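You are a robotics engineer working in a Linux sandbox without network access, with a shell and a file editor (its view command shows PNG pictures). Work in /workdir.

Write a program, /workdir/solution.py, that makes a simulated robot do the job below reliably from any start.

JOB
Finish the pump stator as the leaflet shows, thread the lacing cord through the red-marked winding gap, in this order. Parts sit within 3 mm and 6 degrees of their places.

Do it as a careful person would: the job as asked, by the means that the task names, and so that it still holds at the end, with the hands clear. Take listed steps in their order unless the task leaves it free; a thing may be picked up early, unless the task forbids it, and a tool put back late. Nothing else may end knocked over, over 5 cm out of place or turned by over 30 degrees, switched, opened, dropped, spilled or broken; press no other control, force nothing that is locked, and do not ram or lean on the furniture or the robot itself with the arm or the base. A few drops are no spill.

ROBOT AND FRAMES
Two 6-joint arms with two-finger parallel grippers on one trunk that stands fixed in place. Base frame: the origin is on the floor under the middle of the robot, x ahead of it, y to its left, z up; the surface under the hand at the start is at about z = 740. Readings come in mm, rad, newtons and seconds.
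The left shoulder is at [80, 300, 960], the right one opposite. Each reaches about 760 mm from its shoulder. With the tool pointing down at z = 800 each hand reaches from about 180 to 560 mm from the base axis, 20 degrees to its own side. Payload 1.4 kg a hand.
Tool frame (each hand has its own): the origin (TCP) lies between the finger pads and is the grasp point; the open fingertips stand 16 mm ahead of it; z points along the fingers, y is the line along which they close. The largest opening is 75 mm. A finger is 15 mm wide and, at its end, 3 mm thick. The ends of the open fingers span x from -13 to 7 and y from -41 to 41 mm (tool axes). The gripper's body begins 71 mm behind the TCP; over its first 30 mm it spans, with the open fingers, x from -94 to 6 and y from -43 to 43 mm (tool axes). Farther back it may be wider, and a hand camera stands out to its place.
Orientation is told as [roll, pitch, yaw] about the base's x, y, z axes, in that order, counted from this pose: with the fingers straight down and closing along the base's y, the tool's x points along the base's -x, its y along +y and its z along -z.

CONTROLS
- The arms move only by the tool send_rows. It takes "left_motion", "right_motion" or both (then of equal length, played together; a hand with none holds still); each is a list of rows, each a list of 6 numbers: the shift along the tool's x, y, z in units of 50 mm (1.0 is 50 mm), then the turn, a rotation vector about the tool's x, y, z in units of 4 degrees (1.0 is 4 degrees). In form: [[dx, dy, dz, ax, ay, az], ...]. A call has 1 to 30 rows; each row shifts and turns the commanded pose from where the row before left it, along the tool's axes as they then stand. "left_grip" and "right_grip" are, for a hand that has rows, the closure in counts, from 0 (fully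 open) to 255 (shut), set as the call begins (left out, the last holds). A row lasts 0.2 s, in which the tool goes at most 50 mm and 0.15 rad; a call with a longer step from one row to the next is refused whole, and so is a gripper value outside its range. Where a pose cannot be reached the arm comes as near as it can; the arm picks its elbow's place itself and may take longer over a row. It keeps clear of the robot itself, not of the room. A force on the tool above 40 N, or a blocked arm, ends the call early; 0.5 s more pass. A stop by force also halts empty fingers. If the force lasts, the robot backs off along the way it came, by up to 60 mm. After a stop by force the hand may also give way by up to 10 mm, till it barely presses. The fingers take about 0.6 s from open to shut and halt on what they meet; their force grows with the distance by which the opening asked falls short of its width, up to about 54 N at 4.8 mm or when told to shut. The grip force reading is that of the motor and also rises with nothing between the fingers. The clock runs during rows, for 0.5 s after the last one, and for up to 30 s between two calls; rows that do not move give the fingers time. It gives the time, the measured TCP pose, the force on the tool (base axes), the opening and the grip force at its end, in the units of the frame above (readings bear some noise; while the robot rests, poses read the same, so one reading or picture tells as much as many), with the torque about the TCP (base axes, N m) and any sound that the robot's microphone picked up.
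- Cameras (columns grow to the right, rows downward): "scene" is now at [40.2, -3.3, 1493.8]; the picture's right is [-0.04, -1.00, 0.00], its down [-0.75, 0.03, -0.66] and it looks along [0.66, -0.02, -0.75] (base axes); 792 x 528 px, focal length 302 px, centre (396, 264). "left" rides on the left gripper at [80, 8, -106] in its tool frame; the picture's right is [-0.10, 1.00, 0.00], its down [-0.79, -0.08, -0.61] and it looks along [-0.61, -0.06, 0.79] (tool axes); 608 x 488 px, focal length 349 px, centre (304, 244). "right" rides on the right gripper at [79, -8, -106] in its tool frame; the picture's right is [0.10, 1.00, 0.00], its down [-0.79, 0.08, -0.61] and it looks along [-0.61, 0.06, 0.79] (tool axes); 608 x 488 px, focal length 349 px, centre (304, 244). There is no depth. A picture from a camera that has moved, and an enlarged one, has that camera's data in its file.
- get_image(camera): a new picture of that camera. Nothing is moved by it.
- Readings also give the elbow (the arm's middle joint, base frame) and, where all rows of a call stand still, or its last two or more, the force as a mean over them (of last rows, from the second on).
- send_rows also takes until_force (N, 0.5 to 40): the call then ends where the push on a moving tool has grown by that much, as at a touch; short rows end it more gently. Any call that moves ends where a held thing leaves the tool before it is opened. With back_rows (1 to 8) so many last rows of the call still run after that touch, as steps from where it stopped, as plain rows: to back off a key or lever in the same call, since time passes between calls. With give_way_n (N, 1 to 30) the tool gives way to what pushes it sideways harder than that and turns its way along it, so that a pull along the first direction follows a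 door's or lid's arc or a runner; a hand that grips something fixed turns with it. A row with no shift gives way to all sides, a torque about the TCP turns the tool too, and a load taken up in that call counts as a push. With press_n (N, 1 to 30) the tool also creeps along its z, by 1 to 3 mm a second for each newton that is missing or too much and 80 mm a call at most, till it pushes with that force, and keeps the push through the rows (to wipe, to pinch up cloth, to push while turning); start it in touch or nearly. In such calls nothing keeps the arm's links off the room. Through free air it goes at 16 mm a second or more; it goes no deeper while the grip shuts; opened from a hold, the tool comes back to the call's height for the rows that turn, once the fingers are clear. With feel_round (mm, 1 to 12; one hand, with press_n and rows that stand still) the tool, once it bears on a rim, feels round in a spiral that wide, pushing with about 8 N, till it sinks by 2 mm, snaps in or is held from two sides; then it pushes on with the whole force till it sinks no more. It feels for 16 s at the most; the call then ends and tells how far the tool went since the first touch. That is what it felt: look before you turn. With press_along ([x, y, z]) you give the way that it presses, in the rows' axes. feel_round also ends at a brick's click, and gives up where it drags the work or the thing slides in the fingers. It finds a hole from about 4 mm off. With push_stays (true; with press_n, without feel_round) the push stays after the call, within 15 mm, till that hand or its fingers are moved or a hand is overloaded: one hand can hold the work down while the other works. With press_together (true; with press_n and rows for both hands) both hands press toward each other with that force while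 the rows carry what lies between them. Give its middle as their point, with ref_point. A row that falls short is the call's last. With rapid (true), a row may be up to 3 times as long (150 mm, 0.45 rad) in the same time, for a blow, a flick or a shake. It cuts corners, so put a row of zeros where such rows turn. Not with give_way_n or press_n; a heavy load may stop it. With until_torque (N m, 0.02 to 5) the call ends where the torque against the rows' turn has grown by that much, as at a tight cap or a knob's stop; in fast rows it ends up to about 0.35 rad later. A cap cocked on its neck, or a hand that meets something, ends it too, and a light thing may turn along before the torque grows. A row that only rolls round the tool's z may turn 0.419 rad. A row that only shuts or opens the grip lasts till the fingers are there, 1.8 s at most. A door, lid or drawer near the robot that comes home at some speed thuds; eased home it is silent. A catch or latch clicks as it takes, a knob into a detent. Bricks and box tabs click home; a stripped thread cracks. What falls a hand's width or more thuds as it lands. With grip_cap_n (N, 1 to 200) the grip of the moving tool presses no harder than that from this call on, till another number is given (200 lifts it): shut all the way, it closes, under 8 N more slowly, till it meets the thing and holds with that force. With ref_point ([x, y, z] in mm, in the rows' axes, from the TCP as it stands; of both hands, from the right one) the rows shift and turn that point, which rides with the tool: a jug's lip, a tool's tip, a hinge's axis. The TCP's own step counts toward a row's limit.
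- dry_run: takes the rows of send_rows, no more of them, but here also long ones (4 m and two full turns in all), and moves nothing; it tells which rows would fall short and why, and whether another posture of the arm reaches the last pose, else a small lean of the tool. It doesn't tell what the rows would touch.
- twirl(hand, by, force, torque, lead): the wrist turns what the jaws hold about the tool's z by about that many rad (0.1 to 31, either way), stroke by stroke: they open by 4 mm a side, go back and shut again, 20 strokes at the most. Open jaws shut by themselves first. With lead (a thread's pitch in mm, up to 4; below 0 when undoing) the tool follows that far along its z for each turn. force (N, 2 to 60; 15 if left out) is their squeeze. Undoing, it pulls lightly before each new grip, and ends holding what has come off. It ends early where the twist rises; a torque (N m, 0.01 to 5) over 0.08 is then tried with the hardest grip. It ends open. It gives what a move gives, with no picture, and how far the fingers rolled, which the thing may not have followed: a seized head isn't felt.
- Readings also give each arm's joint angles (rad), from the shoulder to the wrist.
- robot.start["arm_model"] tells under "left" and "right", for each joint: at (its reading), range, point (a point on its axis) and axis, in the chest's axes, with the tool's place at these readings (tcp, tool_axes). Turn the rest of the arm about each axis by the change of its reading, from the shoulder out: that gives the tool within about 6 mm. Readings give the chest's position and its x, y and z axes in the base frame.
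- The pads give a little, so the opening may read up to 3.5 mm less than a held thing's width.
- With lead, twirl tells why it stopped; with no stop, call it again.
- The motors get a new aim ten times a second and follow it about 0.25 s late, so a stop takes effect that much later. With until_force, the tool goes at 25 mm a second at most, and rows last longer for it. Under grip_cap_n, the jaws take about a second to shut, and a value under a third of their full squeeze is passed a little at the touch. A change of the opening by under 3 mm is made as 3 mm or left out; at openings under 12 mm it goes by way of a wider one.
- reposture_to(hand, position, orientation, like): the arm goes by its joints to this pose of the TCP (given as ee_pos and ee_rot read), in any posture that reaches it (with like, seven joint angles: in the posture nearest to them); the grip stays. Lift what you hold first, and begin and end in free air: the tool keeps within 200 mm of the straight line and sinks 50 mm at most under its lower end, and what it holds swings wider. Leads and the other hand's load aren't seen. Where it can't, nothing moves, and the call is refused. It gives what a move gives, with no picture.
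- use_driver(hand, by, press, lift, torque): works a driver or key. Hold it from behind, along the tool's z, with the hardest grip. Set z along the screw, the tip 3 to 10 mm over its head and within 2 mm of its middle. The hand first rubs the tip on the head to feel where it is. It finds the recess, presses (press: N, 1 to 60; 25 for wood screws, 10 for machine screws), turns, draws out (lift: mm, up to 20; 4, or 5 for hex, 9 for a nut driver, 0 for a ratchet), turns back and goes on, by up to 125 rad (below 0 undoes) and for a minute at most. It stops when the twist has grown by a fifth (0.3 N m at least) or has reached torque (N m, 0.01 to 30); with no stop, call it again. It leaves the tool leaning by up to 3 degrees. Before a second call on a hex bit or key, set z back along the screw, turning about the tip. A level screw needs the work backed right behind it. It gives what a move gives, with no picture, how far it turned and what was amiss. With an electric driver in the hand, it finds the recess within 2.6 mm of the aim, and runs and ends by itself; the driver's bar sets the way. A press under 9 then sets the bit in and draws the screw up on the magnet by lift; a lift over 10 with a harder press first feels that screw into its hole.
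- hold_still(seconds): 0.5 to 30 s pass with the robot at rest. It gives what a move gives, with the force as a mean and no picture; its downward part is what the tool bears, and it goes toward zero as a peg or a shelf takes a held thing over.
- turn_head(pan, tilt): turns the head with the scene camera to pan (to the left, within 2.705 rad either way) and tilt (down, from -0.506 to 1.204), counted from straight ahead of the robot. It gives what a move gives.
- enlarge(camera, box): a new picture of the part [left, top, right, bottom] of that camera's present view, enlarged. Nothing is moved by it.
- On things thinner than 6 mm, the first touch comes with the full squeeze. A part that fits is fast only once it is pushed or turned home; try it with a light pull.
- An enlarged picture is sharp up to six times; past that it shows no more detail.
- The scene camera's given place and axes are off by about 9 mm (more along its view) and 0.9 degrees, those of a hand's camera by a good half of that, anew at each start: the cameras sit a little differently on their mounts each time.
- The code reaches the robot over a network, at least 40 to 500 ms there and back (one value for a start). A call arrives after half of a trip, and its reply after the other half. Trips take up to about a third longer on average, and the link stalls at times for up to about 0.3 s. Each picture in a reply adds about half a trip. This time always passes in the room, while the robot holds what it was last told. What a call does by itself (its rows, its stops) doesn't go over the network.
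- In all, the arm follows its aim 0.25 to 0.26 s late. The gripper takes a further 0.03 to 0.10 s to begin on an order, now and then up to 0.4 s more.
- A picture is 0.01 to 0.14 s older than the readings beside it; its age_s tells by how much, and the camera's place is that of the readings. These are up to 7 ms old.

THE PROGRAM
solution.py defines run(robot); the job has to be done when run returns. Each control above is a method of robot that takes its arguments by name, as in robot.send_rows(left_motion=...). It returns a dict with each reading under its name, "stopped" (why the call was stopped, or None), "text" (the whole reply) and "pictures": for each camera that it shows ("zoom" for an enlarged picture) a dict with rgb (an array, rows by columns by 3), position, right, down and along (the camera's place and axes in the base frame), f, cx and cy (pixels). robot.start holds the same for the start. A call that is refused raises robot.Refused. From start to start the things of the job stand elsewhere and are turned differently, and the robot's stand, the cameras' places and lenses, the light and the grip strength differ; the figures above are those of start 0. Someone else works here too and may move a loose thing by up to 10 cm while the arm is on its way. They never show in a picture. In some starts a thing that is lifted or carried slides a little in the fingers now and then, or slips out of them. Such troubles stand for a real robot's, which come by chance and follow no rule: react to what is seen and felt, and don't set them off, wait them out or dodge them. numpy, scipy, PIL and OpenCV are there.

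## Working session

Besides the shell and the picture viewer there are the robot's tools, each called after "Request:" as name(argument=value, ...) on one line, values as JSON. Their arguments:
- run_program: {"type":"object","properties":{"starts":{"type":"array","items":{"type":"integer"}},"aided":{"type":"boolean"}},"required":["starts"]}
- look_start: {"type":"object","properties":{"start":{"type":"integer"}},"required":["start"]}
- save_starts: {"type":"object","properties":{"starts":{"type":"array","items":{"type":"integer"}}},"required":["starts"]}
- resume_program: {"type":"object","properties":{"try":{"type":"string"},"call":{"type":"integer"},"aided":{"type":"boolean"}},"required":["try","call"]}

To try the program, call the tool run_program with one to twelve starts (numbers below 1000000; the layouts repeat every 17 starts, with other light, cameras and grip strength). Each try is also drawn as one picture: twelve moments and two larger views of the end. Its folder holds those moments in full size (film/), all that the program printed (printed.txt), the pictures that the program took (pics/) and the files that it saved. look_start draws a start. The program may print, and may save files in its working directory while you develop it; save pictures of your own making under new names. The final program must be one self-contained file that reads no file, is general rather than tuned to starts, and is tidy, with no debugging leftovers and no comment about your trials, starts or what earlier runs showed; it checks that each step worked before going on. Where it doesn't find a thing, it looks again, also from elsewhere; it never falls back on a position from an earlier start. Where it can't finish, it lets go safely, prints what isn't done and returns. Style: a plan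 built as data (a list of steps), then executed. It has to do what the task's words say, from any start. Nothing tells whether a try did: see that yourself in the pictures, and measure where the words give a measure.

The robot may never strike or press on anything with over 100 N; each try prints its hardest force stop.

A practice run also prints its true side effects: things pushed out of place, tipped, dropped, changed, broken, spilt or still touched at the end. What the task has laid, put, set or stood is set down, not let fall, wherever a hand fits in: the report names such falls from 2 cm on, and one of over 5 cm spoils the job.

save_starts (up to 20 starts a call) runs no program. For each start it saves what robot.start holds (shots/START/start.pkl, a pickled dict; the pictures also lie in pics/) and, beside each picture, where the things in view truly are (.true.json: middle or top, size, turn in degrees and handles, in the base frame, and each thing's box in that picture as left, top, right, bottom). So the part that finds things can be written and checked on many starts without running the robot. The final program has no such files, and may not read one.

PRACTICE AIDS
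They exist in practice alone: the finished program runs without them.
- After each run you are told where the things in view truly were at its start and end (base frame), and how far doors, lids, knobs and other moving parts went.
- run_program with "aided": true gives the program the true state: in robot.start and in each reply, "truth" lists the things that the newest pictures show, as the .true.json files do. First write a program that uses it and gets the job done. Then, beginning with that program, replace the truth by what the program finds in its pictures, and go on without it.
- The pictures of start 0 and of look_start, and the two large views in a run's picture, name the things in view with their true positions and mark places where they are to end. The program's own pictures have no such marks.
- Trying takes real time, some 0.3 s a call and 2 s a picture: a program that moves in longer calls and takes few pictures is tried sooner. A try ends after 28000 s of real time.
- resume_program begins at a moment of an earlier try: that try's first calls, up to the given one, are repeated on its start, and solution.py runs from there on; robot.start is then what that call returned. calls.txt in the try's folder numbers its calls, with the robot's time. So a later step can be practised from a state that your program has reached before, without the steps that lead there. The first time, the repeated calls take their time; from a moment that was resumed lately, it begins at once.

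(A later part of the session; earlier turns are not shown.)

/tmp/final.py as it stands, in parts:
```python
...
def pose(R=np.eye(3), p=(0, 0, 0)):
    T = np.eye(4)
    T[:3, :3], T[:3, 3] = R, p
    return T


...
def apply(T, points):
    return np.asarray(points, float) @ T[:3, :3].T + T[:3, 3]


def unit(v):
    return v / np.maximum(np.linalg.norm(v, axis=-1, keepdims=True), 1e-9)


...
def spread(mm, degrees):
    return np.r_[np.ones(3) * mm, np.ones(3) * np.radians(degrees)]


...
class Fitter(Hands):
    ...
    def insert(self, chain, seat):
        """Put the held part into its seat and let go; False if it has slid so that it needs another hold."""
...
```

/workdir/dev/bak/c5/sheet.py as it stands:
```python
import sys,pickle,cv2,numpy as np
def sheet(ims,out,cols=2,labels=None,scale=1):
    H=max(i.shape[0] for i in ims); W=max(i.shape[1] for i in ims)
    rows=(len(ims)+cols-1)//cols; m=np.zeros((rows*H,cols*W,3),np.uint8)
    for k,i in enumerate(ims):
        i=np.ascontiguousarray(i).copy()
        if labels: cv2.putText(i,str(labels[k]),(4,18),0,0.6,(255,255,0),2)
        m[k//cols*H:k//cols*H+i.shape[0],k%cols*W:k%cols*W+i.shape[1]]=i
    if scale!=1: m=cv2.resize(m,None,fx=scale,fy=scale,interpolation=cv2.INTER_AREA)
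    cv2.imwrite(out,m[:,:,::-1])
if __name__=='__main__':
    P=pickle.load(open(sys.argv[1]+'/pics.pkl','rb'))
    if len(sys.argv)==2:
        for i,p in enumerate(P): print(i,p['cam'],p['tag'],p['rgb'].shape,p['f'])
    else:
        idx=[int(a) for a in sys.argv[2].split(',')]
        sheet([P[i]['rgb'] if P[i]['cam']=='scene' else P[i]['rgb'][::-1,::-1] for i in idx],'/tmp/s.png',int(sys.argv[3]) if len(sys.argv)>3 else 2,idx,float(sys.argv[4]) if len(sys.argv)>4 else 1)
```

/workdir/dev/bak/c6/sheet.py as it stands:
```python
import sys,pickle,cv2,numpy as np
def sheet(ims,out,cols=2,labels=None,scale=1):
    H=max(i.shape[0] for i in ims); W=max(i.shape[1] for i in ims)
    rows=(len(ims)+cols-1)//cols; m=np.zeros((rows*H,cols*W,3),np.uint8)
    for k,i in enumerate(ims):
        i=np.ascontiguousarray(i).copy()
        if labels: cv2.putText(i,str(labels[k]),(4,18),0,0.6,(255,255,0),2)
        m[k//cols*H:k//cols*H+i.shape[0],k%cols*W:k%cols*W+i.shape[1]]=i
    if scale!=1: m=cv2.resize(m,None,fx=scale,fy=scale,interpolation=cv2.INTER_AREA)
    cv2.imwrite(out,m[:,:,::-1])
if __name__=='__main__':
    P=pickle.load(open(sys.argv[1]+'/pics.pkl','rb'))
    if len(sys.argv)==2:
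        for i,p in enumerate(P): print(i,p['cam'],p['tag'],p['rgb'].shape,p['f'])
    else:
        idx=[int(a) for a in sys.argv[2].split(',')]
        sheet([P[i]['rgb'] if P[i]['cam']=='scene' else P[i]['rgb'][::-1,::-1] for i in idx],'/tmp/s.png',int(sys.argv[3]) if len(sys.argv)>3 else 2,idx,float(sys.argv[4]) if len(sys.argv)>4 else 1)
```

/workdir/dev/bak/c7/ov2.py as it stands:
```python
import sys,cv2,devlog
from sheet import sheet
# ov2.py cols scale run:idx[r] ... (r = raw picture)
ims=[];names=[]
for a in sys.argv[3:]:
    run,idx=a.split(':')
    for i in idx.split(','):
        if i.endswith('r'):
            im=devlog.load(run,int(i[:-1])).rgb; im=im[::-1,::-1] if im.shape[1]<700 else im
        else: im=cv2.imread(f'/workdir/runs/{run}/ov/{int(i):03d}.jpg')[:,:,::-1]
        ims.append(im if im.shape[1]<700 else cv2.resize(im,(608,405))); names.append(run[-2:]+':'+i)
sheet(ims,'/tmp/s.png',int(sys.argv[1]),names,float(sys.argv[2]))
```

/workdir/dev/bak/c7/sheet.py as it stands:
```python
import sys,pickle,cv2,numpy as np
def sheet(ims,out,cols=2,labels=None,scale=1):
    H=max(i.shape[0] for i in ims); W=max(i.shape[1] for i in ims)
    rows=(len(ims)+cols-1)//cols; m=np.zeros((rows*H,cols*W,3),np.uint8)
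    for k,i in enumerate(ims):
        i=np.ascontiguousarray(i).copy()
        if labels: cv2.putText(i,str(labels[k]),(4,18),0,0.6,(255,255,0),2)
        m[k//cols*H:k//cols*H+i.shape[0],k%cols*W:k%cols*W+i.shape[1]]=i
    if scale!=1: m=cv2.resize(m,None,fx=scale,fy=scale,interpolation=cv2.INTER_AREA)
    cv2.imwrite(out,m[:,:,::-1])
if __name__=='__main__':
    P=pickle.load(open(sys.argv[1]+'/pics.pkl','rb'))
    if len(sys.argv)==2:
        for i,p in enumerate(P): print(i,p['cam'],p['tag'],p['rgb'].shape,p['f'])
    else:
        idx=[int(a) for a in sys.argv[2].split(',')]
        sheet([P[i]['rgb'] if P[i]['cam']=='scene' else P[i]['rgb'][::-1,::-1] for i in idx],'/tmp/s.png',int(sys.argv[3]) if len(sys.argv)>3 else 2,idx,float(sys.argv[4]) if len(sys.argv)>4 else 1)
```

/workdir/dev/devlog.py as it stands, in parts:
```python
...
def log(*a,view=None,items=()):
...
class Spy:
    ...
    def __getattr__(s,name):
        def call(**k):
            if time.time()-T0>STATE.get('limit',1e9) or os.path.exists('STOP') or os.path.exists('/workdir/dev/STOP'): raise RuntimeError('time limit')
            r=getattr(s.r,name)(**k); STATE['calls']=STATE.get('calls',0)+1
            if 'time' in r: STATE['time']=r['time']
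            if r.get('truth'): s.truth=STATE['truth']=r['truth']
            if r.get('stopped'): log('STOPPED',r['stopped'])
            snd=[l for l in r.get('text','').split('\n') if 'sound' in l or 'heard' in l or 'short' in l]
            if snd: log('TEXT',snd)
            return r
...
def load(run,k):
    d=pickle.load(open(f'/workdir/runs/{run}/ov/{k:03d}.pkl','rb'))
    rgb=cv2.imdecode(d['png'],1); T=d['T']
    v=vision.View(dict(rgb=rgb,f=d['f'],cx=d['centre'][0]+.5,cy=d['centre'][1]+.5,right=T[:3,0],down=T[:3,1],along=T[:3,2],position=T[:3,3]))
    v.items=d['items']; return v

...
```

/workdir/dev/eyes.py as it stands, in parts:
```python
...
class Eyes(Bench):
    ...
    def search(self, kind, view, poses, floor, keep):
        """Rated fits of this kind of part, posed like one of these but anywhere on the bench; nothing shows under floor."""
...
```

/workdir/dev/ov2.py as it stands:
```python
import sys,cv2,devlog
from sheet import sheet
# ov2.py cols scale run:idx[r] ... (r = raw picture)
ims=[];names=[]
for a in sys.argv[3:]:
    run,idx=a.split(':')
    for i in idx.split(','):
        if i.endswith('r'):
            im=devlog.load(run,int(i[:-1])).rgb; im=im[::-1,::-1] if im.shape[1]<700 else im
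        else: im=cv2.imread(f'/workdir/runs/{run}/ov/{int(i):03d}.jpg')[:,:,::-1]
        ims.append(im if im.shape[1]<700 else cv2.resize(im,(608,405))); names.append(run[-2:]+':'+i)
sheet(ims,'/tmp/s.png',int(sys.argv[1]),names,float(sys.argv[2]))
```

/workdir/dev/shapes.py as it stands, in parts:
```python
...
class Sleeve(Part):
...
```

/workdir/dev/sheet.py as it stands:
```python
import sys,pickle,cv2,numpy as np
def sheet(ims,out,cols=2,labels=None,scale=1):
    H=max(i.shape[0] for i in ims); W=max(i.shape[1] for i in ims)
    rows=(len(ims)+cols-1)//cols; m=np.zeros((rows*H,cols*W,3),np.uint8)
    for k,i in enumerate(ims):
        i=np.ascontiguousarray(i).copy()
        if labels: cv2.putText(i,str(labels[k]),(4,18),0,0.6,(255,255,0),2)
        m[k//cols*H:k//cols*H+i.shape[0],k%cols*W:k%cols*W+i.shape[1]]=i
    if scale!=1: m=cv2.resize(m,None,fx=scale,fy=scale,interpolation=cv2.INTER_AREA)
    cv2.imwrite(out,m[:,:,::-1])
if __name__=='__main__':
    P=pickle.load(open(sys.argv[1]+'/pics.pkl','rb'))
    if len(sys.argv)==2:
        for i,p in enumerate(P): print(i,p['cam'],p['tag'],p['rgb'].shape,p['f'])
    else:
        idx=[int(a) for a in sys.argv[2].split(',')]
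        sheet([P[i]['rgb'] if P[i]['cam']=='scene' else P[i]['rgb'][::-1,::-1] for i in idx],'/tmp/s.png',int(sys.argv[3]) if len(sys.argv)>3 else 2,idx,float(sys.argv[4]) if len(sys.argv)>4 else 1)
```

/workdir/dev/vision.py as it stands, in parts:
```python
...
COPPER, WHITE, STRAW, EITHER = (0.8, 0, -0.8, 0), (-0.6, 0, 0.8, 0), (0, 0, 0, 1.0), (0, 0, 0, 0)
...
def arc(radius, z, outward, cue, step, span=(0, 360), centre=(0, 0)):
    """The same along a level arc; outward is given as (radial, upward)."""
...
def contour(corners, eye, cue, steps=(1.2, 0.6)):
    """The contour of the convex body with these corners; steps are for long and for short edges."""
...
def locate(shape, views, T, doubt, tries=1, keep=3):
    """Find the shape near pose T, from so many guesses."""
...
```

View /tmp/s.png

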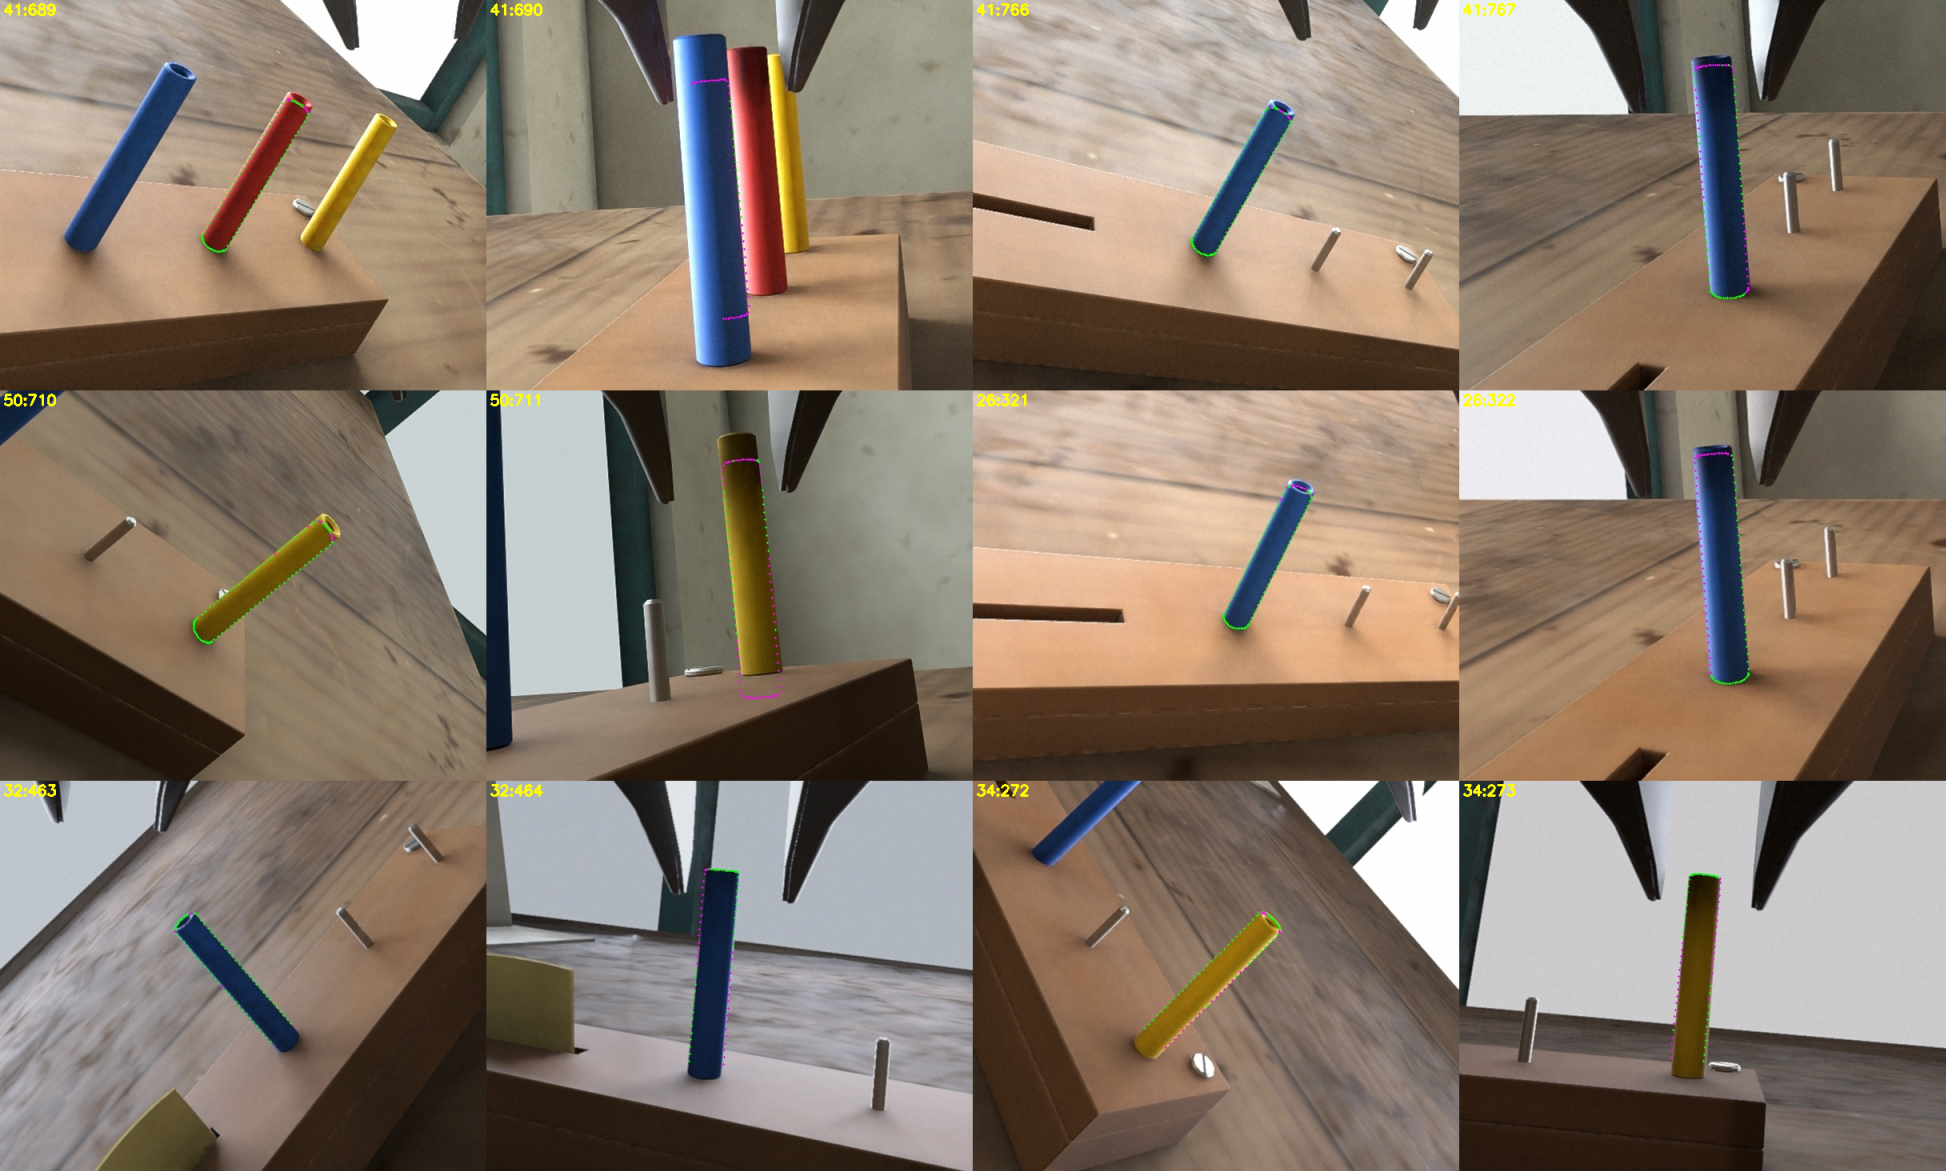

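```bash
cd /workdir/dev; mkdir -p bak/c10; cp *.py bak/c10/; cat > /tmp/slv.py <<'EOF'
import sys,glob,re,numpy as np,cv2
sys.path.insert(0,'/workdir/dev')
import devlog; devlog.STATE['offline']=True
from job import *
from multiprocessing import Pool
K={'red':RedSleeve,'blue':BlueSleeve,'yellow':YellowSleeve}
cases=[]
for f in sorted(glob.glob('/workdir/runs/02[3-8]*/log.txt')):
    L=open(f).readlines()
    for i,l in enumerate(L):
        m=re.search(r' look (\w+) (\w+) sleeve ([\d.]+) (\d+) \[([^\]]*)\].*\[ov(\d+)\]',l)
        if m and 'settle' not in L[i-1]:
            tw=np.array(m[5].split(),float); tw[3:]=np.radians(tw[3:])
            cases.append((f.split('/')[-2],int(m[6]),m[2],tw))
def base(self,eye): return contour(self.CORNERS, eye, self.CUE, (1.5, 0.3))
def rim(cue,step,r=3.65):
    def edges(self,eye):
        rows=[base(self,eye)]
        for z,way in ((self.LENGTH,1),(0,-1)):
            if way*unit(eye-Z*z)[2]>0.3:
                a=np.degrees(np.arctan2(eye[1],eye[0]))
                rows.append(arc(r,z-0.15*way,(0,way),self.CUE if cue is None else cue,step,(a-50,a+50)))
        return np.vstack(rows)
    return edges
V={'base':base,'either':rim(EITHER,0.3),'cue':rim(None,0.3),'either3.5':rim(EITHER,0.3,3.45)}
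def one(c):
    run,k,col,tw=c; v=devlog.load(run,k); T=v.items[0][1]
    prior=pose(rot(-tw[3:])@T[:3,:3],T[:3,3]-tw[:3]); out=[]
    racked=abs(prior[2,3]-(BENCH+20))<6 or abs(prior[2,3]-(BENCH+65))<6
    for name,e in V.items():
        Sleeve.edges=e; p=K[col](prior)
        d=np.r_[7,7,2.5,np.radians([2,2,2])] if racked else spread(4,2)
        fit=locate(p,[v],prior,d,8)
        s=unit(apply(T,p.middle)-v.T[:3,3])
        out.append((fit.share,(apply(fit.T,p.middle)-apply(T,p.middle))@s,apply(fit.T,p.middle)[2]-(BENCH+42.5)))
    return run,k,col,racked,out
with Pool(4) as P: R=P.map(one,cases)
for run,k,col,racked,out in R:
    if max(abs(o[1]) for o in out)>2.5 or racked and abs(out[0][2])>3.5: print(run,k,col,racked,' | '.join('%.2f %5.1f %5.1f'%o for o in out))
for j,n in enumerate(V):
    z=np.array([r[4][j][2] for r in R if r[3]]); print(n,'share',np.percentile([r[4][j][0] for r in R],[0,10,50]).round(2),'z',z.mean().round(2),z.std().round(2))
EOF
time ./py /tmp/slv.py
```

```text
023_start27 258 yellow True 0.80   0.0  -0.9 | 0.95   2.8  -2.3 | 0.95   2.8  -2.3 | 0.94   2.3  -2.0
024_start41 689 red True 0.90  -0.0   3.7 | 0.90  -0.0   3.7 | 0.90  -0.0   3.7 | 0.90  -0.0   3.7
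024_start41 730 yellow True 0.63  -5.8  -3.9 | 0.63  -5.8  -3.9 | 0.63  -5.8  -3.9 | 0.63  -5.8  -3.9
024_start41 766 blue True 0.89  -0.0   2.6 | 0.96  -5.3   5.9 | 0.94  -6.1   6.2 | 0.96  -5.6   6.0
024_start50 675 red True 0.96   0.0   5.5 | 0.96   0.0   5.5 | 0.96   0.0   5.5 | 0.96   0.0   5.5
024_start50 710 yellow True 0.90   0.0   1.7 | 0.96  -7.4   5.9 | 0.94  -7.5   5.9 | 0.93  -7.3   5.8
024_start50 738 blue True 1.00  -0.0   4.0 | 0.98   1.7   3.0 | 0.95  -0.2   4.2 | 0.99   2.0   2.8
025_start51 282 yellow True 0.74  -4.0  -2.1 | 0.73  -2.7  -2.6 | 0.74  -2.6  -2.6 | 0.74  -2.9  -2.5
025_start52 419 red True 0.92  -2.7  -1.3 | 0.86  -1.6  -1.7 | 0.86  -1.6  -1.7 | 0.87  -2.0  -1.6
025_start52 467 yellow True 0.76   0.6  -3.5 | 0.78  -0.3  -2.5 | 0.78  -0.2  -2.5 | 0.80  -0.9  -2.2
025_start52 527 blue True 0.91  -2.5  -1.9 | 0.89  -2.1  -2.1 | 0.91  -2.8  -1.6 | 0.91  -2.9  -1.5
025_start53 41 red True 0.88  -3.7  -1.2 | 0.96  -1.3  -2.3 | 0.96  -1.2  -2.3 | 0.98  -1.4  -2.2
025_start55 367 yellow True 0.84  -2.0  -4.3 | 0.88  -3.8  -2.9 | 0.88  -3.7  -2.9 | 0.86  -4.1  -2.7
025_start57 509 red True 0.95  -3.8  -1.8 | 0.95  -3.8  -1.8 | 0.95  -3.8  -1.8 | 0.95  -3.8  -1.8
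025_start57 623 yellow True 0.85  -4.4  -1.2 | 0.85  -4.1  -1.1 | 0.77  -3.2  -1.8 | 0.89  -1.4  -2.6
025_start58 210 red True 0.91   0.0   5.2 | 0.91   0.0   5.2 | 0.91   0.0   5.2 | 0.90   0.0   5.2
025_start58 277 blue True 1.00   0.0   7.0 | 1.00  -0.0   7.0 | 1.00  -0.0   7.0 | 1.00  -0.0   7.1
025_start67 249 blue True 1.00  -0.0   5.2 | 1.00   1.7   4.5 | 0.89   0.1   5.2 | 1.00   1.4   4.6
028_start126 252 red True 0.90   0.0   4.7 | 0.78   0.0   4.7 | 0.76   0.0   4.7 | 0.78   0.0   4.7
028_start126 321 blue True 0.87  -0.0   3.9 | 0.93  -2.7   6.1 | 0.93  -2.7   6.1 | 0.94  -3.0   6.2
028_start129 263 yellow True 0.85  -0.0  -0.3 | 0.75   1.6  -1.2 | 0.78   1.6  -1.2 | 0.91   3.1  -2.0
028_start130 263 yellow True 0.80   7.5  -4.6 | 0.69   0.5   0.2 | 0.65   0.5   0.2 | 0.62   1.1  -0.0
028_start131 262 yellow True 0.92   6.7  -2.5 | 0.92   6.6  -2.4 | 0.92   6.6  -2.4 | 0.92   6.6  -2.4
028_start132 404 red True 0.71  -1.2  -3.8 | 0.75  -2.0  -2.7 | 0.76  -1.9  -2.8 | 0.78  -2.2  -2.6
028_start132 463 blue True 0.66  -4.6  -1.7 | 0.69  -4.6  -1.7 | 0.79  -4.6  -1.7 | 0.81  -3.0  -2.2
028_start133 663 red True 0.89  -2.0  -3.7 | 0.85  -2.5  -3.2 | 0.85  -2.5  -3.2 | 0.91  -1.4  -3.8
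028_start135 198 red True 0.95   0.0   3.9 | 0.96   1.2   3.5 | 0.96   1.2   3.5 | 0.97   0.9   3.6
028_start135 217 yellow True 0.92  -0.7  -4.8 | 0.88  -2.0  -2.7 | 0.88  -2.0  -2.7 | 0.89  -0.7  -3.1
028_start135 274 blue True 1.00  -0.0   4.4 | 0.92   1.2   3.7 | 0.95   0.2   4.3 | 0.99   2.4   2.9
base share [0.54 0.71 0.92] z -0.52 2.72
either share [0.54 0.73 0.93] z -0.35 2.8
cue share [0.54 0.73 0.93] z -0.3 2.86
either3.5 share [0.54 0.74 0.94] z -0.37 2.82
real	0m37.975s
user	1m5.845s
sys	0m7.312s
```

```bash
cd /workdir/runs; sed -n '/===== 18/,$p' 028_start126/log.txt | sed -n '/RELEASE/,/TROUBLE/p' | cut -c1-170 | head -70; grep -h "RELEASE\|SEATED\|bite" 02[4-8]*/log.txt | awk '/RELEASE/{r=$5" "$6} /SEATED/{if(s=="")s=$0; last=$0} /bite/{print r, "|", $5}' | head -5; for f in 02[4-8]*/log.txt; do sed -n '/===== 18/,$p' $f | grep "RELEASE\|SEATED\|bite" | awk '{ if($4=="RELEASE") printf "R%s ", substr($5,2,4); else if ($4=="bite") printf "b%s ", $5; else { gsub(/[\[\]]/," "); printf "S(%s,%s %s %s %s) ", $5,$6,$7,$8,$9 } } END{print ""}'; done
```

```text
 2496 c681 t1433 RELEASE ((12.575599471253009), ([-0.56,  0.56, -0.17])) 
 2503 c683 t1440 CHECKPOINT 683 placed 
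 2505 c684 t1440 stator left 0.62 203 [ 0.09 -0.04 -0.08 -0.05 -0.09  0.09] [ov378]
 2506 c685 t1440 stator right 0.83 72 [-0.14 -0.15 -0.31  0.03 -0.06 -0.04] [ov379]
 2511 c685 t1440 SEATED 0.57 66 [   5.33    0.52   23.03   -0.47    1.06 -179.98] 
 2512 c685 t1440 examine left [ov380]
 2512 c685 t1440 examine right [ov381]
 2512 c685 t1440 TRUTH lbo a-135.7 r57.3 z1 t0 y-135 
 2512 c685 t1440 ===== 19 drawing the bodkin out of the gap cpu 263 MB 147 
 2512 c685 t1440 CHECKPOINT 685 step 19 
 2513 c685 t1440 bore 34 [(20.0), (24.999999999999996)] 11.48 
 2513 c685 t1440 vantage left 0.97 6 [-77.93 259.81 161.94] 
 2514 c685 t1440 route [0, 1] 2.39 14 25 
 2524 c687 t1454 stator left 0.69 234 [-0.37  1.11  0.57 -0.07  0.31  0.12] [ov382]
 2527 c688 t1459   settle [0.41 1.08 2.87] [ 1.68  1.04 -0.11] 
 2529 c689 t1460   settle [0.33 0.7  1.46] [ 0.15 -0.4  -1.13] 
 2530 c690 t1460 pinch [ov383]
 2531 c691 t1463 cord 2.20 
 2531 c691 t1463   lead 31.11 [-0.05  0.05  3.25] lag [1.22 2.1  4.34] [-0.4  -0.77 -0.68] 
 2533 c692 t1465   lead 25.06 [ 0.01 -0.01 -3.2 ] lag [-0.16  0.7  -0.6 ] [-1.59 -1.75  0.48] 
 2535 c693 t1466   lead 20.86 [-0.01  0.01 -2.55] lag [-0.28  0.57 -1.17] [-0.49 -1.16  0.83] 
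 2538 c694 t1468   lead 17.01 [-0.06  0.06 -1.6 ] lag [-0.23  0.73 -1.24] [-2.4  -2.91  0.83] 
 2541 c695 t1469   lead 13.52 [ 0.05 -0.05 -1.56] lag [ 0.22  1.01 -1.83] [-2.29 -2.45  0.41] 
 2544 c696 t1471   lead 8.82 [-0.01  0.01 -0.97] lag [-0.31  0.56 -1.83] [-1.37 -1.44  0.26] 
 2547 c697 t1472   lead 5.10 [ 0.23 -0.23 -1.09] lag [ 0.14  0.5  -2.34] [-1.89 -2.27  1.  ] 
 2550 c698 t1474   lead 2.62 [-0.14  0.14 -1.63] lag [-0.1   0.85 -3.32] [-3.11 -3.44  1.34] 
 2553 c699 t1476   lead 1.46 [ 0.15 -0.15 -0.3 ] lag [ 1.07  1.55 -2.67] [-4.06 -4.24  2.27] 
 2556 c700 t1477   lead 1.57 [ 0.26 -0.26 -0.39] lag [ 2.31  2.46 -3.01] [-3.44 -3.05  1.59] 
 2559 c701 t1479   lead 1.32 [-0.02  0.02 -0.21] lag [ 3.07  3.52 -3.09] [-5.43 -5.55  3.63] 
 2560 c702 t1479 pushed [ov384]
 2569 c705 t1485 route [0, 49, 1] 2.50 10.72 25 
 2574 c707 t1489 stator right 0.66 196 [ 1.25 -0.55  0.69 -0.02  0.06  0.02] [ov385]
 2576 c708 t1489 stator left 0.53 164 [-0.22  0.49 -0.31 -0.3  -0.09  0.11] [ov386]
 2578 c709 t1489 stator right 0.72 224 [ 0.02  0.07 -0.05  0.02 -0.03  0.  ] [ov387]
 2585 c709 t1489 SEATED 0.17 25 [  5.     2.14  -3.96  -0.02  -7.43 179.84] 
 2585 c709 t1489 examine left [ov388]
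 2585 c709 t1489 examine right [ov389]
 2585 c709 t1489 TRUTH lbo a-143.1 r45.0 z11 t20 y-125 
 2585 c709 t1489 vantage left 1.00 1 [ 63.66 195.91 139.41] 
 2585 c709 t1489 route [0, 1] 1.27 13.80 25 
 2594 c711 t1503 stator left 0.57 165 [-0.38 -1.47  1.72 -0.14  0.18  0.11] [ov390]
 2597 c712 t1503 stator left 0.57 145 [ 0.08  0.54  0.31 -0.07  0.05  0.07] [ov391]
 2599 c713 t1503 stator right 0.70 221 [-0.   -0.01  0.03  0.01 -0.   -0.01] [ov392]
 2607 c713 t1503 SEATED 0.28 26 [ 5.   -3.86 -3.22 -7.3  -0.    0.  ] 
 2607 c713 t1503 examine left [ov393]
 2607 c713 t1503 examine right [ov394]
 2607 c713 t1503 TRUTH lbo a-143.1 r45.0 z11 t20 y-125 
 2607 c713 t1503 vantage left 0.98 5 [-68.14 204.32 139.77] 
 2607 c713 t1503 route [0, 1] 0.92 14 25 
 2617 c715 t1517 stator left 0.57 205 [-0.36  0.3   1.05 -0.31  0.03  0.11] [ov395]
 2619 c716 t1517 stator left 0.47 153 [-0.1   0.24 -0.11 -0.22 -0.15  0.18] [ov396]
 2621 c717 t1517 stator right 0.72 226 [ 0.   -0.01 -0.02  0.01 -0.01 -0.  ] [ov397]
 2628 c717 t1517 SEATED 0.14 21 [  4.97   2.75  -3.97  -0.02  -8.49 179.79] 
 2628 c717 t1517 examine left [ov398]
 2628 c717 t1517 examine right [ov399]
 2628 c717 t1517 TRUTH lbo a-143.1 r45.0 z11 t20 y-125 
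 2628 c717 t1517 vantage left 0.99 2 [-62.74 194.49 149.35] 
 2628 c717 t1517 route [0, 1] 1.12 13.84 25 
 2638 c719 t1532 stator left 0.61 241 [ 0.35  0.4   0.13  0.16 -0.24  0.09] [ov400]
 2641 c720 t1532 stator left 0.52 184 [-0.11  0.27  0.09 -0.07 -0.17  0.03] [ov401]
 2642 c721 t1532 stator right 0.71 224 [ 0.01  0.01  0.02 -0.    0.01 -0.  ] [ov402]
 2649 c721 t1532 SEATED 0.15 23 [  5.     2.08  -4.01  -0.01  -7.33 179.85] 
 2649 c721 t1532 examine left [ov403]
 2649 c721 t1532 examine right [ov404]
 2649 c721 t1532 TRUTH lbo a-143.1 r45.0 z11 t20 y-125 
 2654 c722 t1532 TROUBLE the lacing bodkin is not where it should be Traceback (most recent call last):
((12.679108908181803), ([ | 14.54
((12.354025635783737), ([-0.18, | 17.85
((11.62343142797303), ([ | 15.76
((12.485167693558203), ([-0.43, | 16.16
((11.461170926633983), ([-0.28, | 12.51



R(12. S(0.62,61 4.95 0.62 12.35) S(0.58,31 5.01 -0.25 -3.74) b14.54 
R(12. S(0.58,54 5.03 1.51 12.35) S(0.80,53 5.01 -1.45 -3.66) b17.85 
R(11. S(0.85,63 5.04 1.55 11.42) S(0.73,99 4.82 1.27 -1.88) b15.76 


R(12. S(0.42,65 4.72 2.81 13.2) S(0.31,56 4.91 0.63 13.) S(0.58,87 5.09 2.55 13.61) S(0.75,51 5.02 -1.97 -3.51) b16.16 
R(11. S(0.62,53 3.95 0.86 10.63) S(0.66,37 3.99 -0.65 1.52) b12.51 

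R(18. S(0.42,36 4.91 0.28 20.46) S(0.60,37 5. -0.26 19.53) S(0.66,96 4.78 -1.6 16.19) b-3.54 S(0.67,83 4.81 -2.09 8.51) b4.14 S(0.80,108 4.79 0.79 -1.57) b14.22 
R(13. S(0.66,93 4.85 1.33 12.31) S(0.81,122 4.68 0.3 -2.58) b16.77 
R(18. S(0.65,43 4.98 -0. 20.13) S(0.73,102 4.94 1.22 -2.28) b16.78 
R(13. S(0.49,62 4.99 2.02 14.02) S(0.72,88 4.82 2.03 -1.93) b12.72 
R(15. S(0.46,55 4.49 1. 3.85) S(0.83,65 4.99 0.87 4.99) b8.89 S(0.82,60 5.04 0.55 -2.16) b16.03 
R(14. S(0.46,85 3.72 0.51 14.81) 
R(10. S(0.51,81 5.05 -0.08 10.27) 
R(11. S(0.72,52 4.02 1.02 12.27) 
R(10. S(0.81,64 4.98 -0.1 9.42) 
R(18. S(0.42,57 3.86 0.88 17.79) S(0.59,79 4.1 0.31 18.72) 
R(18. S(0.51,37 4.05 -0.07 18.18) 
R(17. S(0.63,49 4.99 0.17 20.22) S(0.73,98 4.84 0.79 12.62) b1.41 S(0.79,74 4.73 0.2 -2.23) b16.27 
R(12. S(0.57,66 5.33 0.52 23.03) S(0.17,25 5. 2.14 -3.96) S(0.28,26 5. -3.86 -3.22) S(0.14,21 4.97 2.75 -3.97) S(0.15,23 5. 2.08 -4.01) S((Stator.OUTSIDE,- Bodkin.LENGTH + self.look_over(seat,) 
R(12. S(0.45,58 4.92 0.74 12.39) S(0.46,63 4.77 1.65 12.83) S(0.85,58 5.01 0.4 -3.66) b18.01 
R(10. S(0.46,46 4.86 -1.72 13.22) S(0.69,55 5. 1.04 -3.53) b17.40 
R(11. S(0.72,71 5.34 1.42 12.5) S(0.76,57 4.96 1.29 -2.73) b16.60 
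R(10. S(0.52,66 4.91 0.71 10.62) S(0.80,103 4.85 1.96 -3.25) b17.59 
R(17. S(0.55,66 5.1 -0.11 17.41) S(0.76,51 5.01 -1.64 -3.5) b17.53 
R(11. S(0.82,88 4.95 1.58 12.09) S(0.78,53 4.96 -1.83 -2.56) b17.06 
R(11. S(0.53,70 4.93 0.54 10.95) S(0.66,71 4.84 0.29 -3.63) b17.82 
R(14. S(0.49,75 4.9 0.23 14.8) S(0.76,37 5.02 -2.99 -3.46) b16.11 
```

```bash
cd /workdir/dev; ./py ov2.py 4 0.8 028_start126:380,381,383,384,388r,389r,393r,398r
```

```text
(no output)
```

View /tmp/s.png

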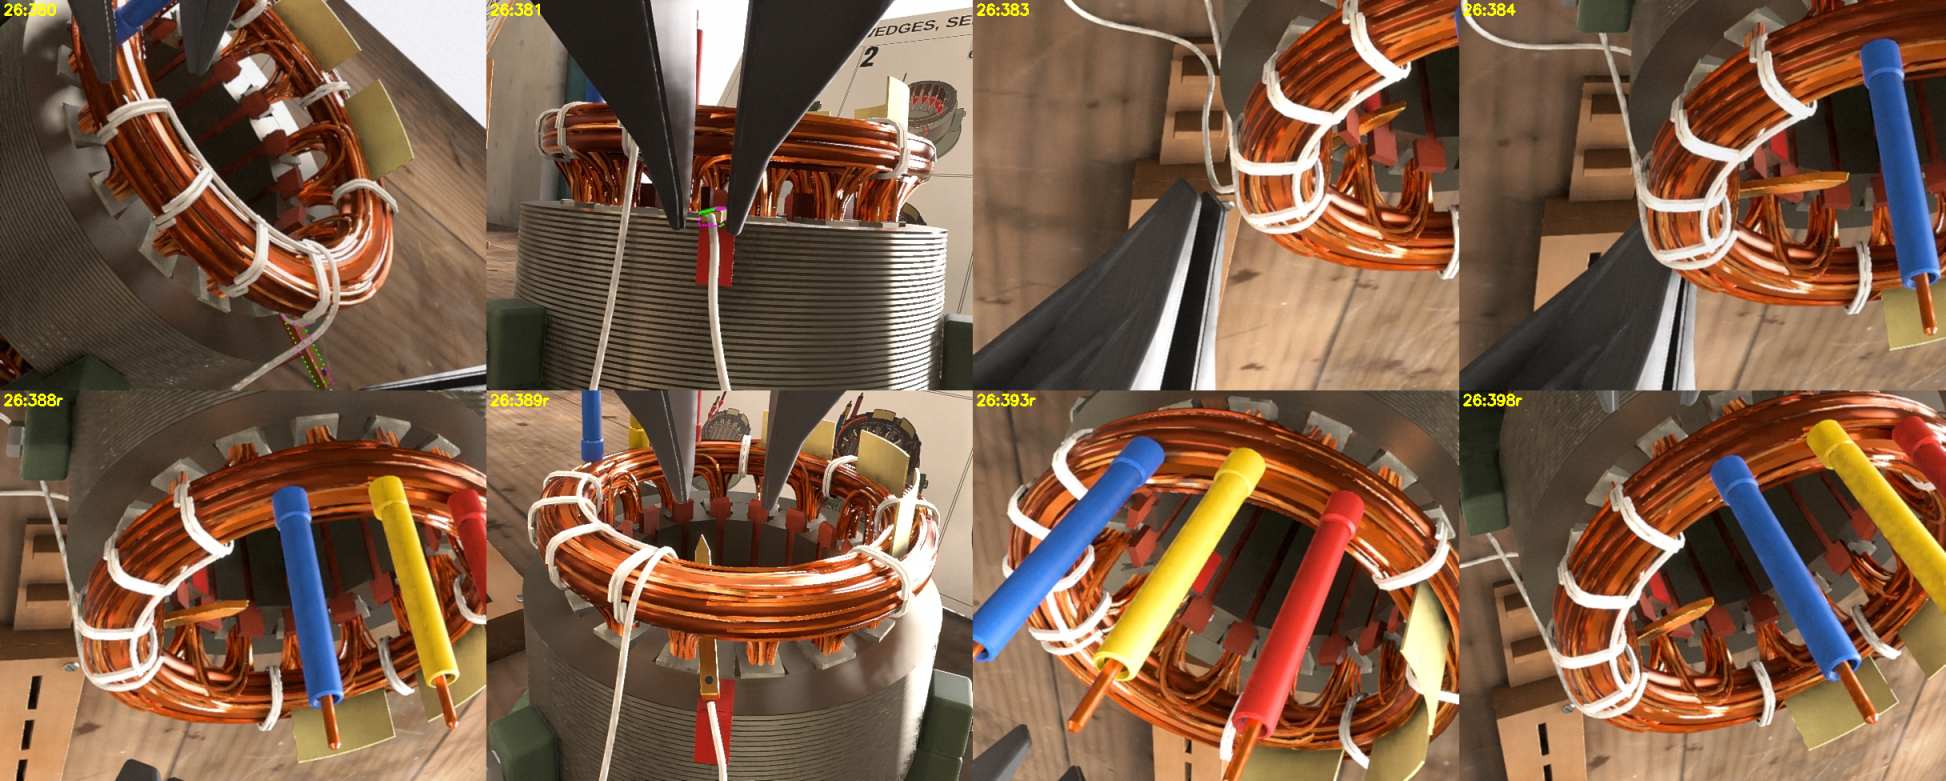

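```bash
cd /workdir/runs; for f in 02[4-8]*/log.txt; do awk -v f=${f%/*} '/ cord /{on=1; printf "%s cord %s: ", f, $5} on&&/  lead /{gsub(/[\[\]]/," "); printf "%.0f:%.1f ", $5,$8} / pushed /{if(on)print ""; on=0}' $f; done
```

```text
024_start41 cord 2.10: 18:0.5 16:2.3 12:0.5 7:0.3 3:0.3 2:0.6 2:0.6 
024_start41 cord 20: 54:0.0 024_start42 cord 2.20: 18:0.3 15:1.6 11:0.3 8:-0.1 5:-0.2 2:0.0 1:-0.2 1:-0.1 1:0.2 
024_start42 cord 20: 30:0.0 26:0.0 24:0.0 19:0.0 17:0.0 13:0.0 11:0.0 9:0.0 9:0.0 9:0.0 9:0.0 9:0.0 9:0.0 024_start45 cord 2.20: 17:-0.3 14:-1.8 10:-2.5 6:-3.3 3:-2.0 0:-1.1 
024_start45 cord 20: 65:0.0 025_start51 cord 2.20: 20:1.1 18:1.3 13:0.4 9:0.1 5:0.1 2:0.4 2:0.4 2:0.4 2:0.9 
025_start51 cord 20: 28:0.0 26:0.0 22:0.0 21:0.0 17:0.0 13:0.0 11:0.0 8:0.0 8:0.0 8:0.0 8:0.0 7:0.0 8:0.0 025_start52 cord 3.00: 18:1.0 12:-3.8 9:-1.9 5:-1.7 2:-0.9 1:-0.3 
025_start52 cord 20: 29:0.0 27:0.0 27:0.0 27:0.0 25:0.0 23:0.0 23:0.0 025_start54 cord 2.90: 26:0.6 23:-1.4 17:-5.5 14:-1.8 11:-1.4 10:-1.2 9:-0.7 
025_start54 cord 2.10: 22:0.3 18:-0.6 13:-0.4 10:-0.4 7:-1.2 7:-1.1 6:-1.1 
025_start54 cord 2.30: 13:0.8 10:0.2 5:-1.0 1:-2.2 0:-1.2 
025_start54 cord 20: 25:0.0 22:0.0 18:0.0 15:0.0 13:0.0 11:0.0 8:0.0 8:0.0 8:0.0 8:0.0 8:0.0 8:0.0 025_start55 cord 2.20: 19:1.1 14:-4.2 9:-3.2 5:-2.6 2:-2.5 1:-1.6 
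025_start55 cord 20: 28:0.0 23:0.0 20:0.0 19:0.0 16:0.0 13:0.0 11:0.0 11:0.0 11:0.0 11:0.0 11:0.0 025_start57 cord 2.20: 27:2.6 24:-1.6 18:-2.5 15:-1.3 10:-1.8 6:-1.7 3:-1.5 0:-1.4 
025_start57 cord 20: 28:0.0 23:0.0 21:0.0 17:0.0 16:0.0 12:0.0 12:0.0 12:0.0 12:0.0 12:0.0 12:0.0 025_start58 cord 2.10: 20:2.1 16:-2.5 12:-0.7 8:-1.1 3:-1.9 1:-1.6 
025_start58 cord 20: 27:0.0 24:0.0 21:0.0 17:0.0 14:0.0 13:0.0 9:0.0 8:0.0 8:0.0 8:0.0 8:0.0 8:0.0 025_start67 cord 4.00: 11:-0.1 7:-0.2 5:0.0 2:-0.1 1:0.1 
025_start67 cord 2.20: 11:1.6 7:2.2 4:2.3 4:2.3 4:2.1 3:2.1 3:2.0 3:2.0 3:2.3 
025_start67 cord 20: 25:0.0 21:0.0 18:0.0 16:0.0 13:0.0 10:0.0 10:0.0 028_start124 cord 2.30: 28:2.3 22:-3.1 17:-4.7 15:-2.1 10:-1.5 10:-1.4 9:-1.1 
028_start124 cord 2.50: 18:0.4 16:0.9 11:0.5 7:0.1 3:0.7 3:0.8 3:0.8 3:0.8 
028_start124 cord 20: 47:0.0 028_start126 cord 2.20: 31:3.2 25:-3.2 21:-2.5 17:-1.6 14:-1.6 9:-1.0 5:-1.1 3:-1.6 1:-0.3 2:-0.4 1:-0.2 
028_start128 cord 2.00: 19:0.6 17:-1.2 12:-1.3 7:-1.4 6:-1.3 2:-1.4 0:-1.1 
028_start128 cord 20: 49:0.0 028_start129 cord 2.10: 20:-0.3 17:-1.2 14:-0.0 9:-1.3 5:-0.9 2:-1.1 0:-0.5 
028_start129 cord 20: 28:0.0 25:0.0 21:0.0 19:0.0 16:0.0 14:0.0 12:0.0 11:0.0 11:0.0 028_start130 cord 2.20: 19:0.8 15:-3.0 12:-2.3 7:-1.9 3:-1.7 1:-0.5 
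028_start130 cord 20: 44:0.0 028_start131 cord 2.10: 18:2.2 15:1.9 11:1.9 7:0.0 4:-0.1 2:-0.4 2:0.2 1:0.1 2:0.4 
028_start131 cord 20: 29:0.0 24:0.0 21:0.0 20:0.0 19:0.0 15:0.0 9:0.0 8:0.0 8:0.0 8:0.0 8:0.0 8:0.0 8:0.0 028_start132 cord 2.20: 24:1.3 20:-1.8 16:-3.7 12:-1.4 8:-2.1 3:-2.1 1:-1.4 
028_start132 cord 20: 50:0.0 028_start133 cord 2.20: 19:1.6 14:-3.4 12:-3.2 7:-3.1 3:-3.0 0:-1.6 
028_start133 cord 20: 31:0.0 28:0.0 26:0.0 21:0.0 20:0.0 16:0.0 15:0.0 16:0.0 15:0.0 15:0.0 15:0.0 028_start134 cord 2.10: 17:0.9 13:1.0 9:0.2 5:-0.4 3:-0.2 2:-0.3 2:-0.2 2:-0.2 1:-0.2 1:-0.1 
028_start134 cord 20: 27:0.0 23:0.0 23:0.0 19:0.0 16:0.0 14:0.0 13:0.0 12:0.0 13:0.0 12:0.0 12:0.0 028_start135 cord 2.00: 21:0.7 16:-4.7 12:-3.0 8:-1.6 3:-2.8 1:-2.9 
028_start135 cord 20: 58:0.0 
```

```bash
cd /workdir/runs; grep -c "no vantage" 02[4-8]*/log.txt | grep -v ":0"; for f in 028_start135 025_start58 025_start67 026_start101; do grep -n "no vantage\|=====\|approach\|chain" $f/log.txt | grep -B3 "no vantage" | cut -c1-140 | head -8; done
```

```text
024_start35/log.txt:1
024_start41/log.txt:3
024_start42/log.txt:1
024_start45/log.txt:1
024_start46/log.txt:3
024_start50/log.txt:3
025_start52/log.txt:1
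025_start54/log.txt:2
025_start55/log.txt:2
025_start57/log.txt:12
025_start58/log.txt:3
025_start67/log.txt:3
028_start124/log.txt:2
028_start128/log.txt:1
028_start131/log.txt:2
028_start132/log.txt:2
028_start133/log.txt:2
028_start135/log.txt:8
467:  857 c286 t493 chain 17.01 [('right', 4)] 0.00 
479:  890 c296 t517 chain 7.74 [('right', 144)] 0.00 
482:  912 c298 t529 CHECKPOINT 298 approach 
539: 1042 c329 t590 no vantage right 
--
636: 1234 c390 t686 chain 1.84 [('left', 4)] 3.00 
649: 1273 c402 t721 chain 0.00 [('left', 40)] 3.00 
651: 1288 c403 t728 CHECKPOINT 403 approach 
472:  793 c291 t526 ===== 12 phase separator at -22.5 degrees cpu 80 MB 140 
474:  795 c291 t526 chain 20.31 [('right', 4)] 0.00 
486:  829 c301 t549 chain 53.08 [('right', 144), ('left', 119), ('right', 22)] 0.00 
491:  853 c304 t563 no vantage left 
--
666: 1214 c413 t760 chain 2.28 [('left', 4)] 3.00 
680: 1257 c426 t797 chain 0.00 [('left', 40)] 3.00 
682: 1270 c427 t805 CHECKPOINT 427 approach 
646: 1036 c392 t688 chain 2.42 [('left', 14)] 3.00 
658: 1072 c403 t721 chain 0.00 [('left', 40)] 3.00 
660: 1082 c404 t728 CHECKPOINT 404 approach 
661: 1083 c404 t728 no vantage right 
--
1001: 1928 c629 t1242 chain 34.71 [('right', 172), ('left', 38)] 15.00 
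1016: 1997 c642 t1281 chain 5.55 [('left', 172)] 15.00 
1019: 2025 c644 t1296 CHECKPOINT 644 approach 
```

```bash
cd /workdir/runs; for f in 02[58]*/log.txt; do awk -v f=${f%/*} '/=====/{s=$5} /chain/{c=$0; sub(/.*chain [0-9.]* /,"",c)} /CHECKPOINT/{cp=$5" "$6} /no vantage/{print f, "step",s, cp, $6, c, prev ~ /fingering/ ? "NUDGE":""} {if($0 !~ /route|vantage/) prev=$0}' $f; done | uniq -c
```

```text
      1 025_start52 step 13 896 mouth left [('right', 144)] 0.00  
      1 025_start54 step 8 232 mouth right [('left', 64)] 30.00  
      1 025_start54 step 13 572 approach right [('left', 144)] 0.00  
      2 025_start55 step 11 440 placed right [('left', 144)] 0.00  
      1 025_start57 step 6 149 mouth right [('left', 64)] 33.00  
      1 025_start57 step 6 169 mouth right [('left', 64)] 33.00  
      1 025_start57 step 6 188 mouth right [('left', 64)] 33.00  
      1 025_start57 step 6 210 mouth right [('left', 64)] 33.00  
      1 025_start57 step 6 266 mouth right [('left', 64)] 33.00  
      1 025_start57 step 6 287 mouth right [('left', 64)] 33.00  
      1 025_start57 step 6 314 mouth right [('left', 64)] 33.00  
      1 025_start57 step 6 333 mouth right [('left', 64)] 33.00  
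      1 025_start57 step 6 392 mouth right [('left', 64)] 33.00  
      1 025_start57 step 6 410 mouth right [('left', 64)] 33.00  
      1 025_start57 step 6 434 mouth right [('left', 64)] 33.00  
      1 025_start57 step 6 453 mouth right [('left', 64)] 33.00  
      1 025_start58 step 12 304 meeting left [('right', 144), ('left', 119), ('right', 22)] 0.00  
      1 025_start58 step 14 427 approach right [('left', 40)] 3.00  
      1 025_start58 step 16 541 approach right [('left', 40)] 3.00  
      1 025_start67 step 14 404 approach right [('left', 40)] 3.00  
      1 025_start67 step 18 644 approach right [('left', 172)] 15.00  
      1 025_start67 step 19 673 step right [('left', 172)] 15.00  
      1 028_start124 step 12 348 meeting right [('left', 144), ('right', 32)] 0.00  
      1 028_start124 step 13 404 approach left [('right', 144)] 0.00  
      1 028_start128 step 11 307 placed right [('left', 144)] 0.00  
      1 028_start131 step 5 43 meeting right [('left', 64), ('right', 36), ('left', 61), ('right', 5)] 33.00  
      1 028_start131 step 11 334 placed right [('left', 144)] 9.00  
      2 028_start132 step 13 429 placed left [('right', 144)] 0.00  
      1 028_start133 step 11 405 placed left [('left', 144)] 0.00  
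      1 028_start133 step 12 692 placed left [('right', 144)] 0.00  
      1 028_start135 step 12 324 placed right [('right', 144)] 0.00  
      1 028_start135 step 14 403 approach right [('left', 40)] 3.00  
      1 028_start135 step 16 529 approach right [('left', 40)] 3.00  
      1 028_start135 step 16 544 mouth right [('left', 40)] 3.00  
      1 028_start135 step 16 559 mouth right [('left', 40)] 3.00  
      1 028_start135 step 16 575 mouth right [('left', 40)] 3.00  
      1 028_start135 step 16 591 mouth right [('left', 40)] 3.00  
      1 028_start135 step 16 605 mouth right [('left', 40)] 3.00  
```

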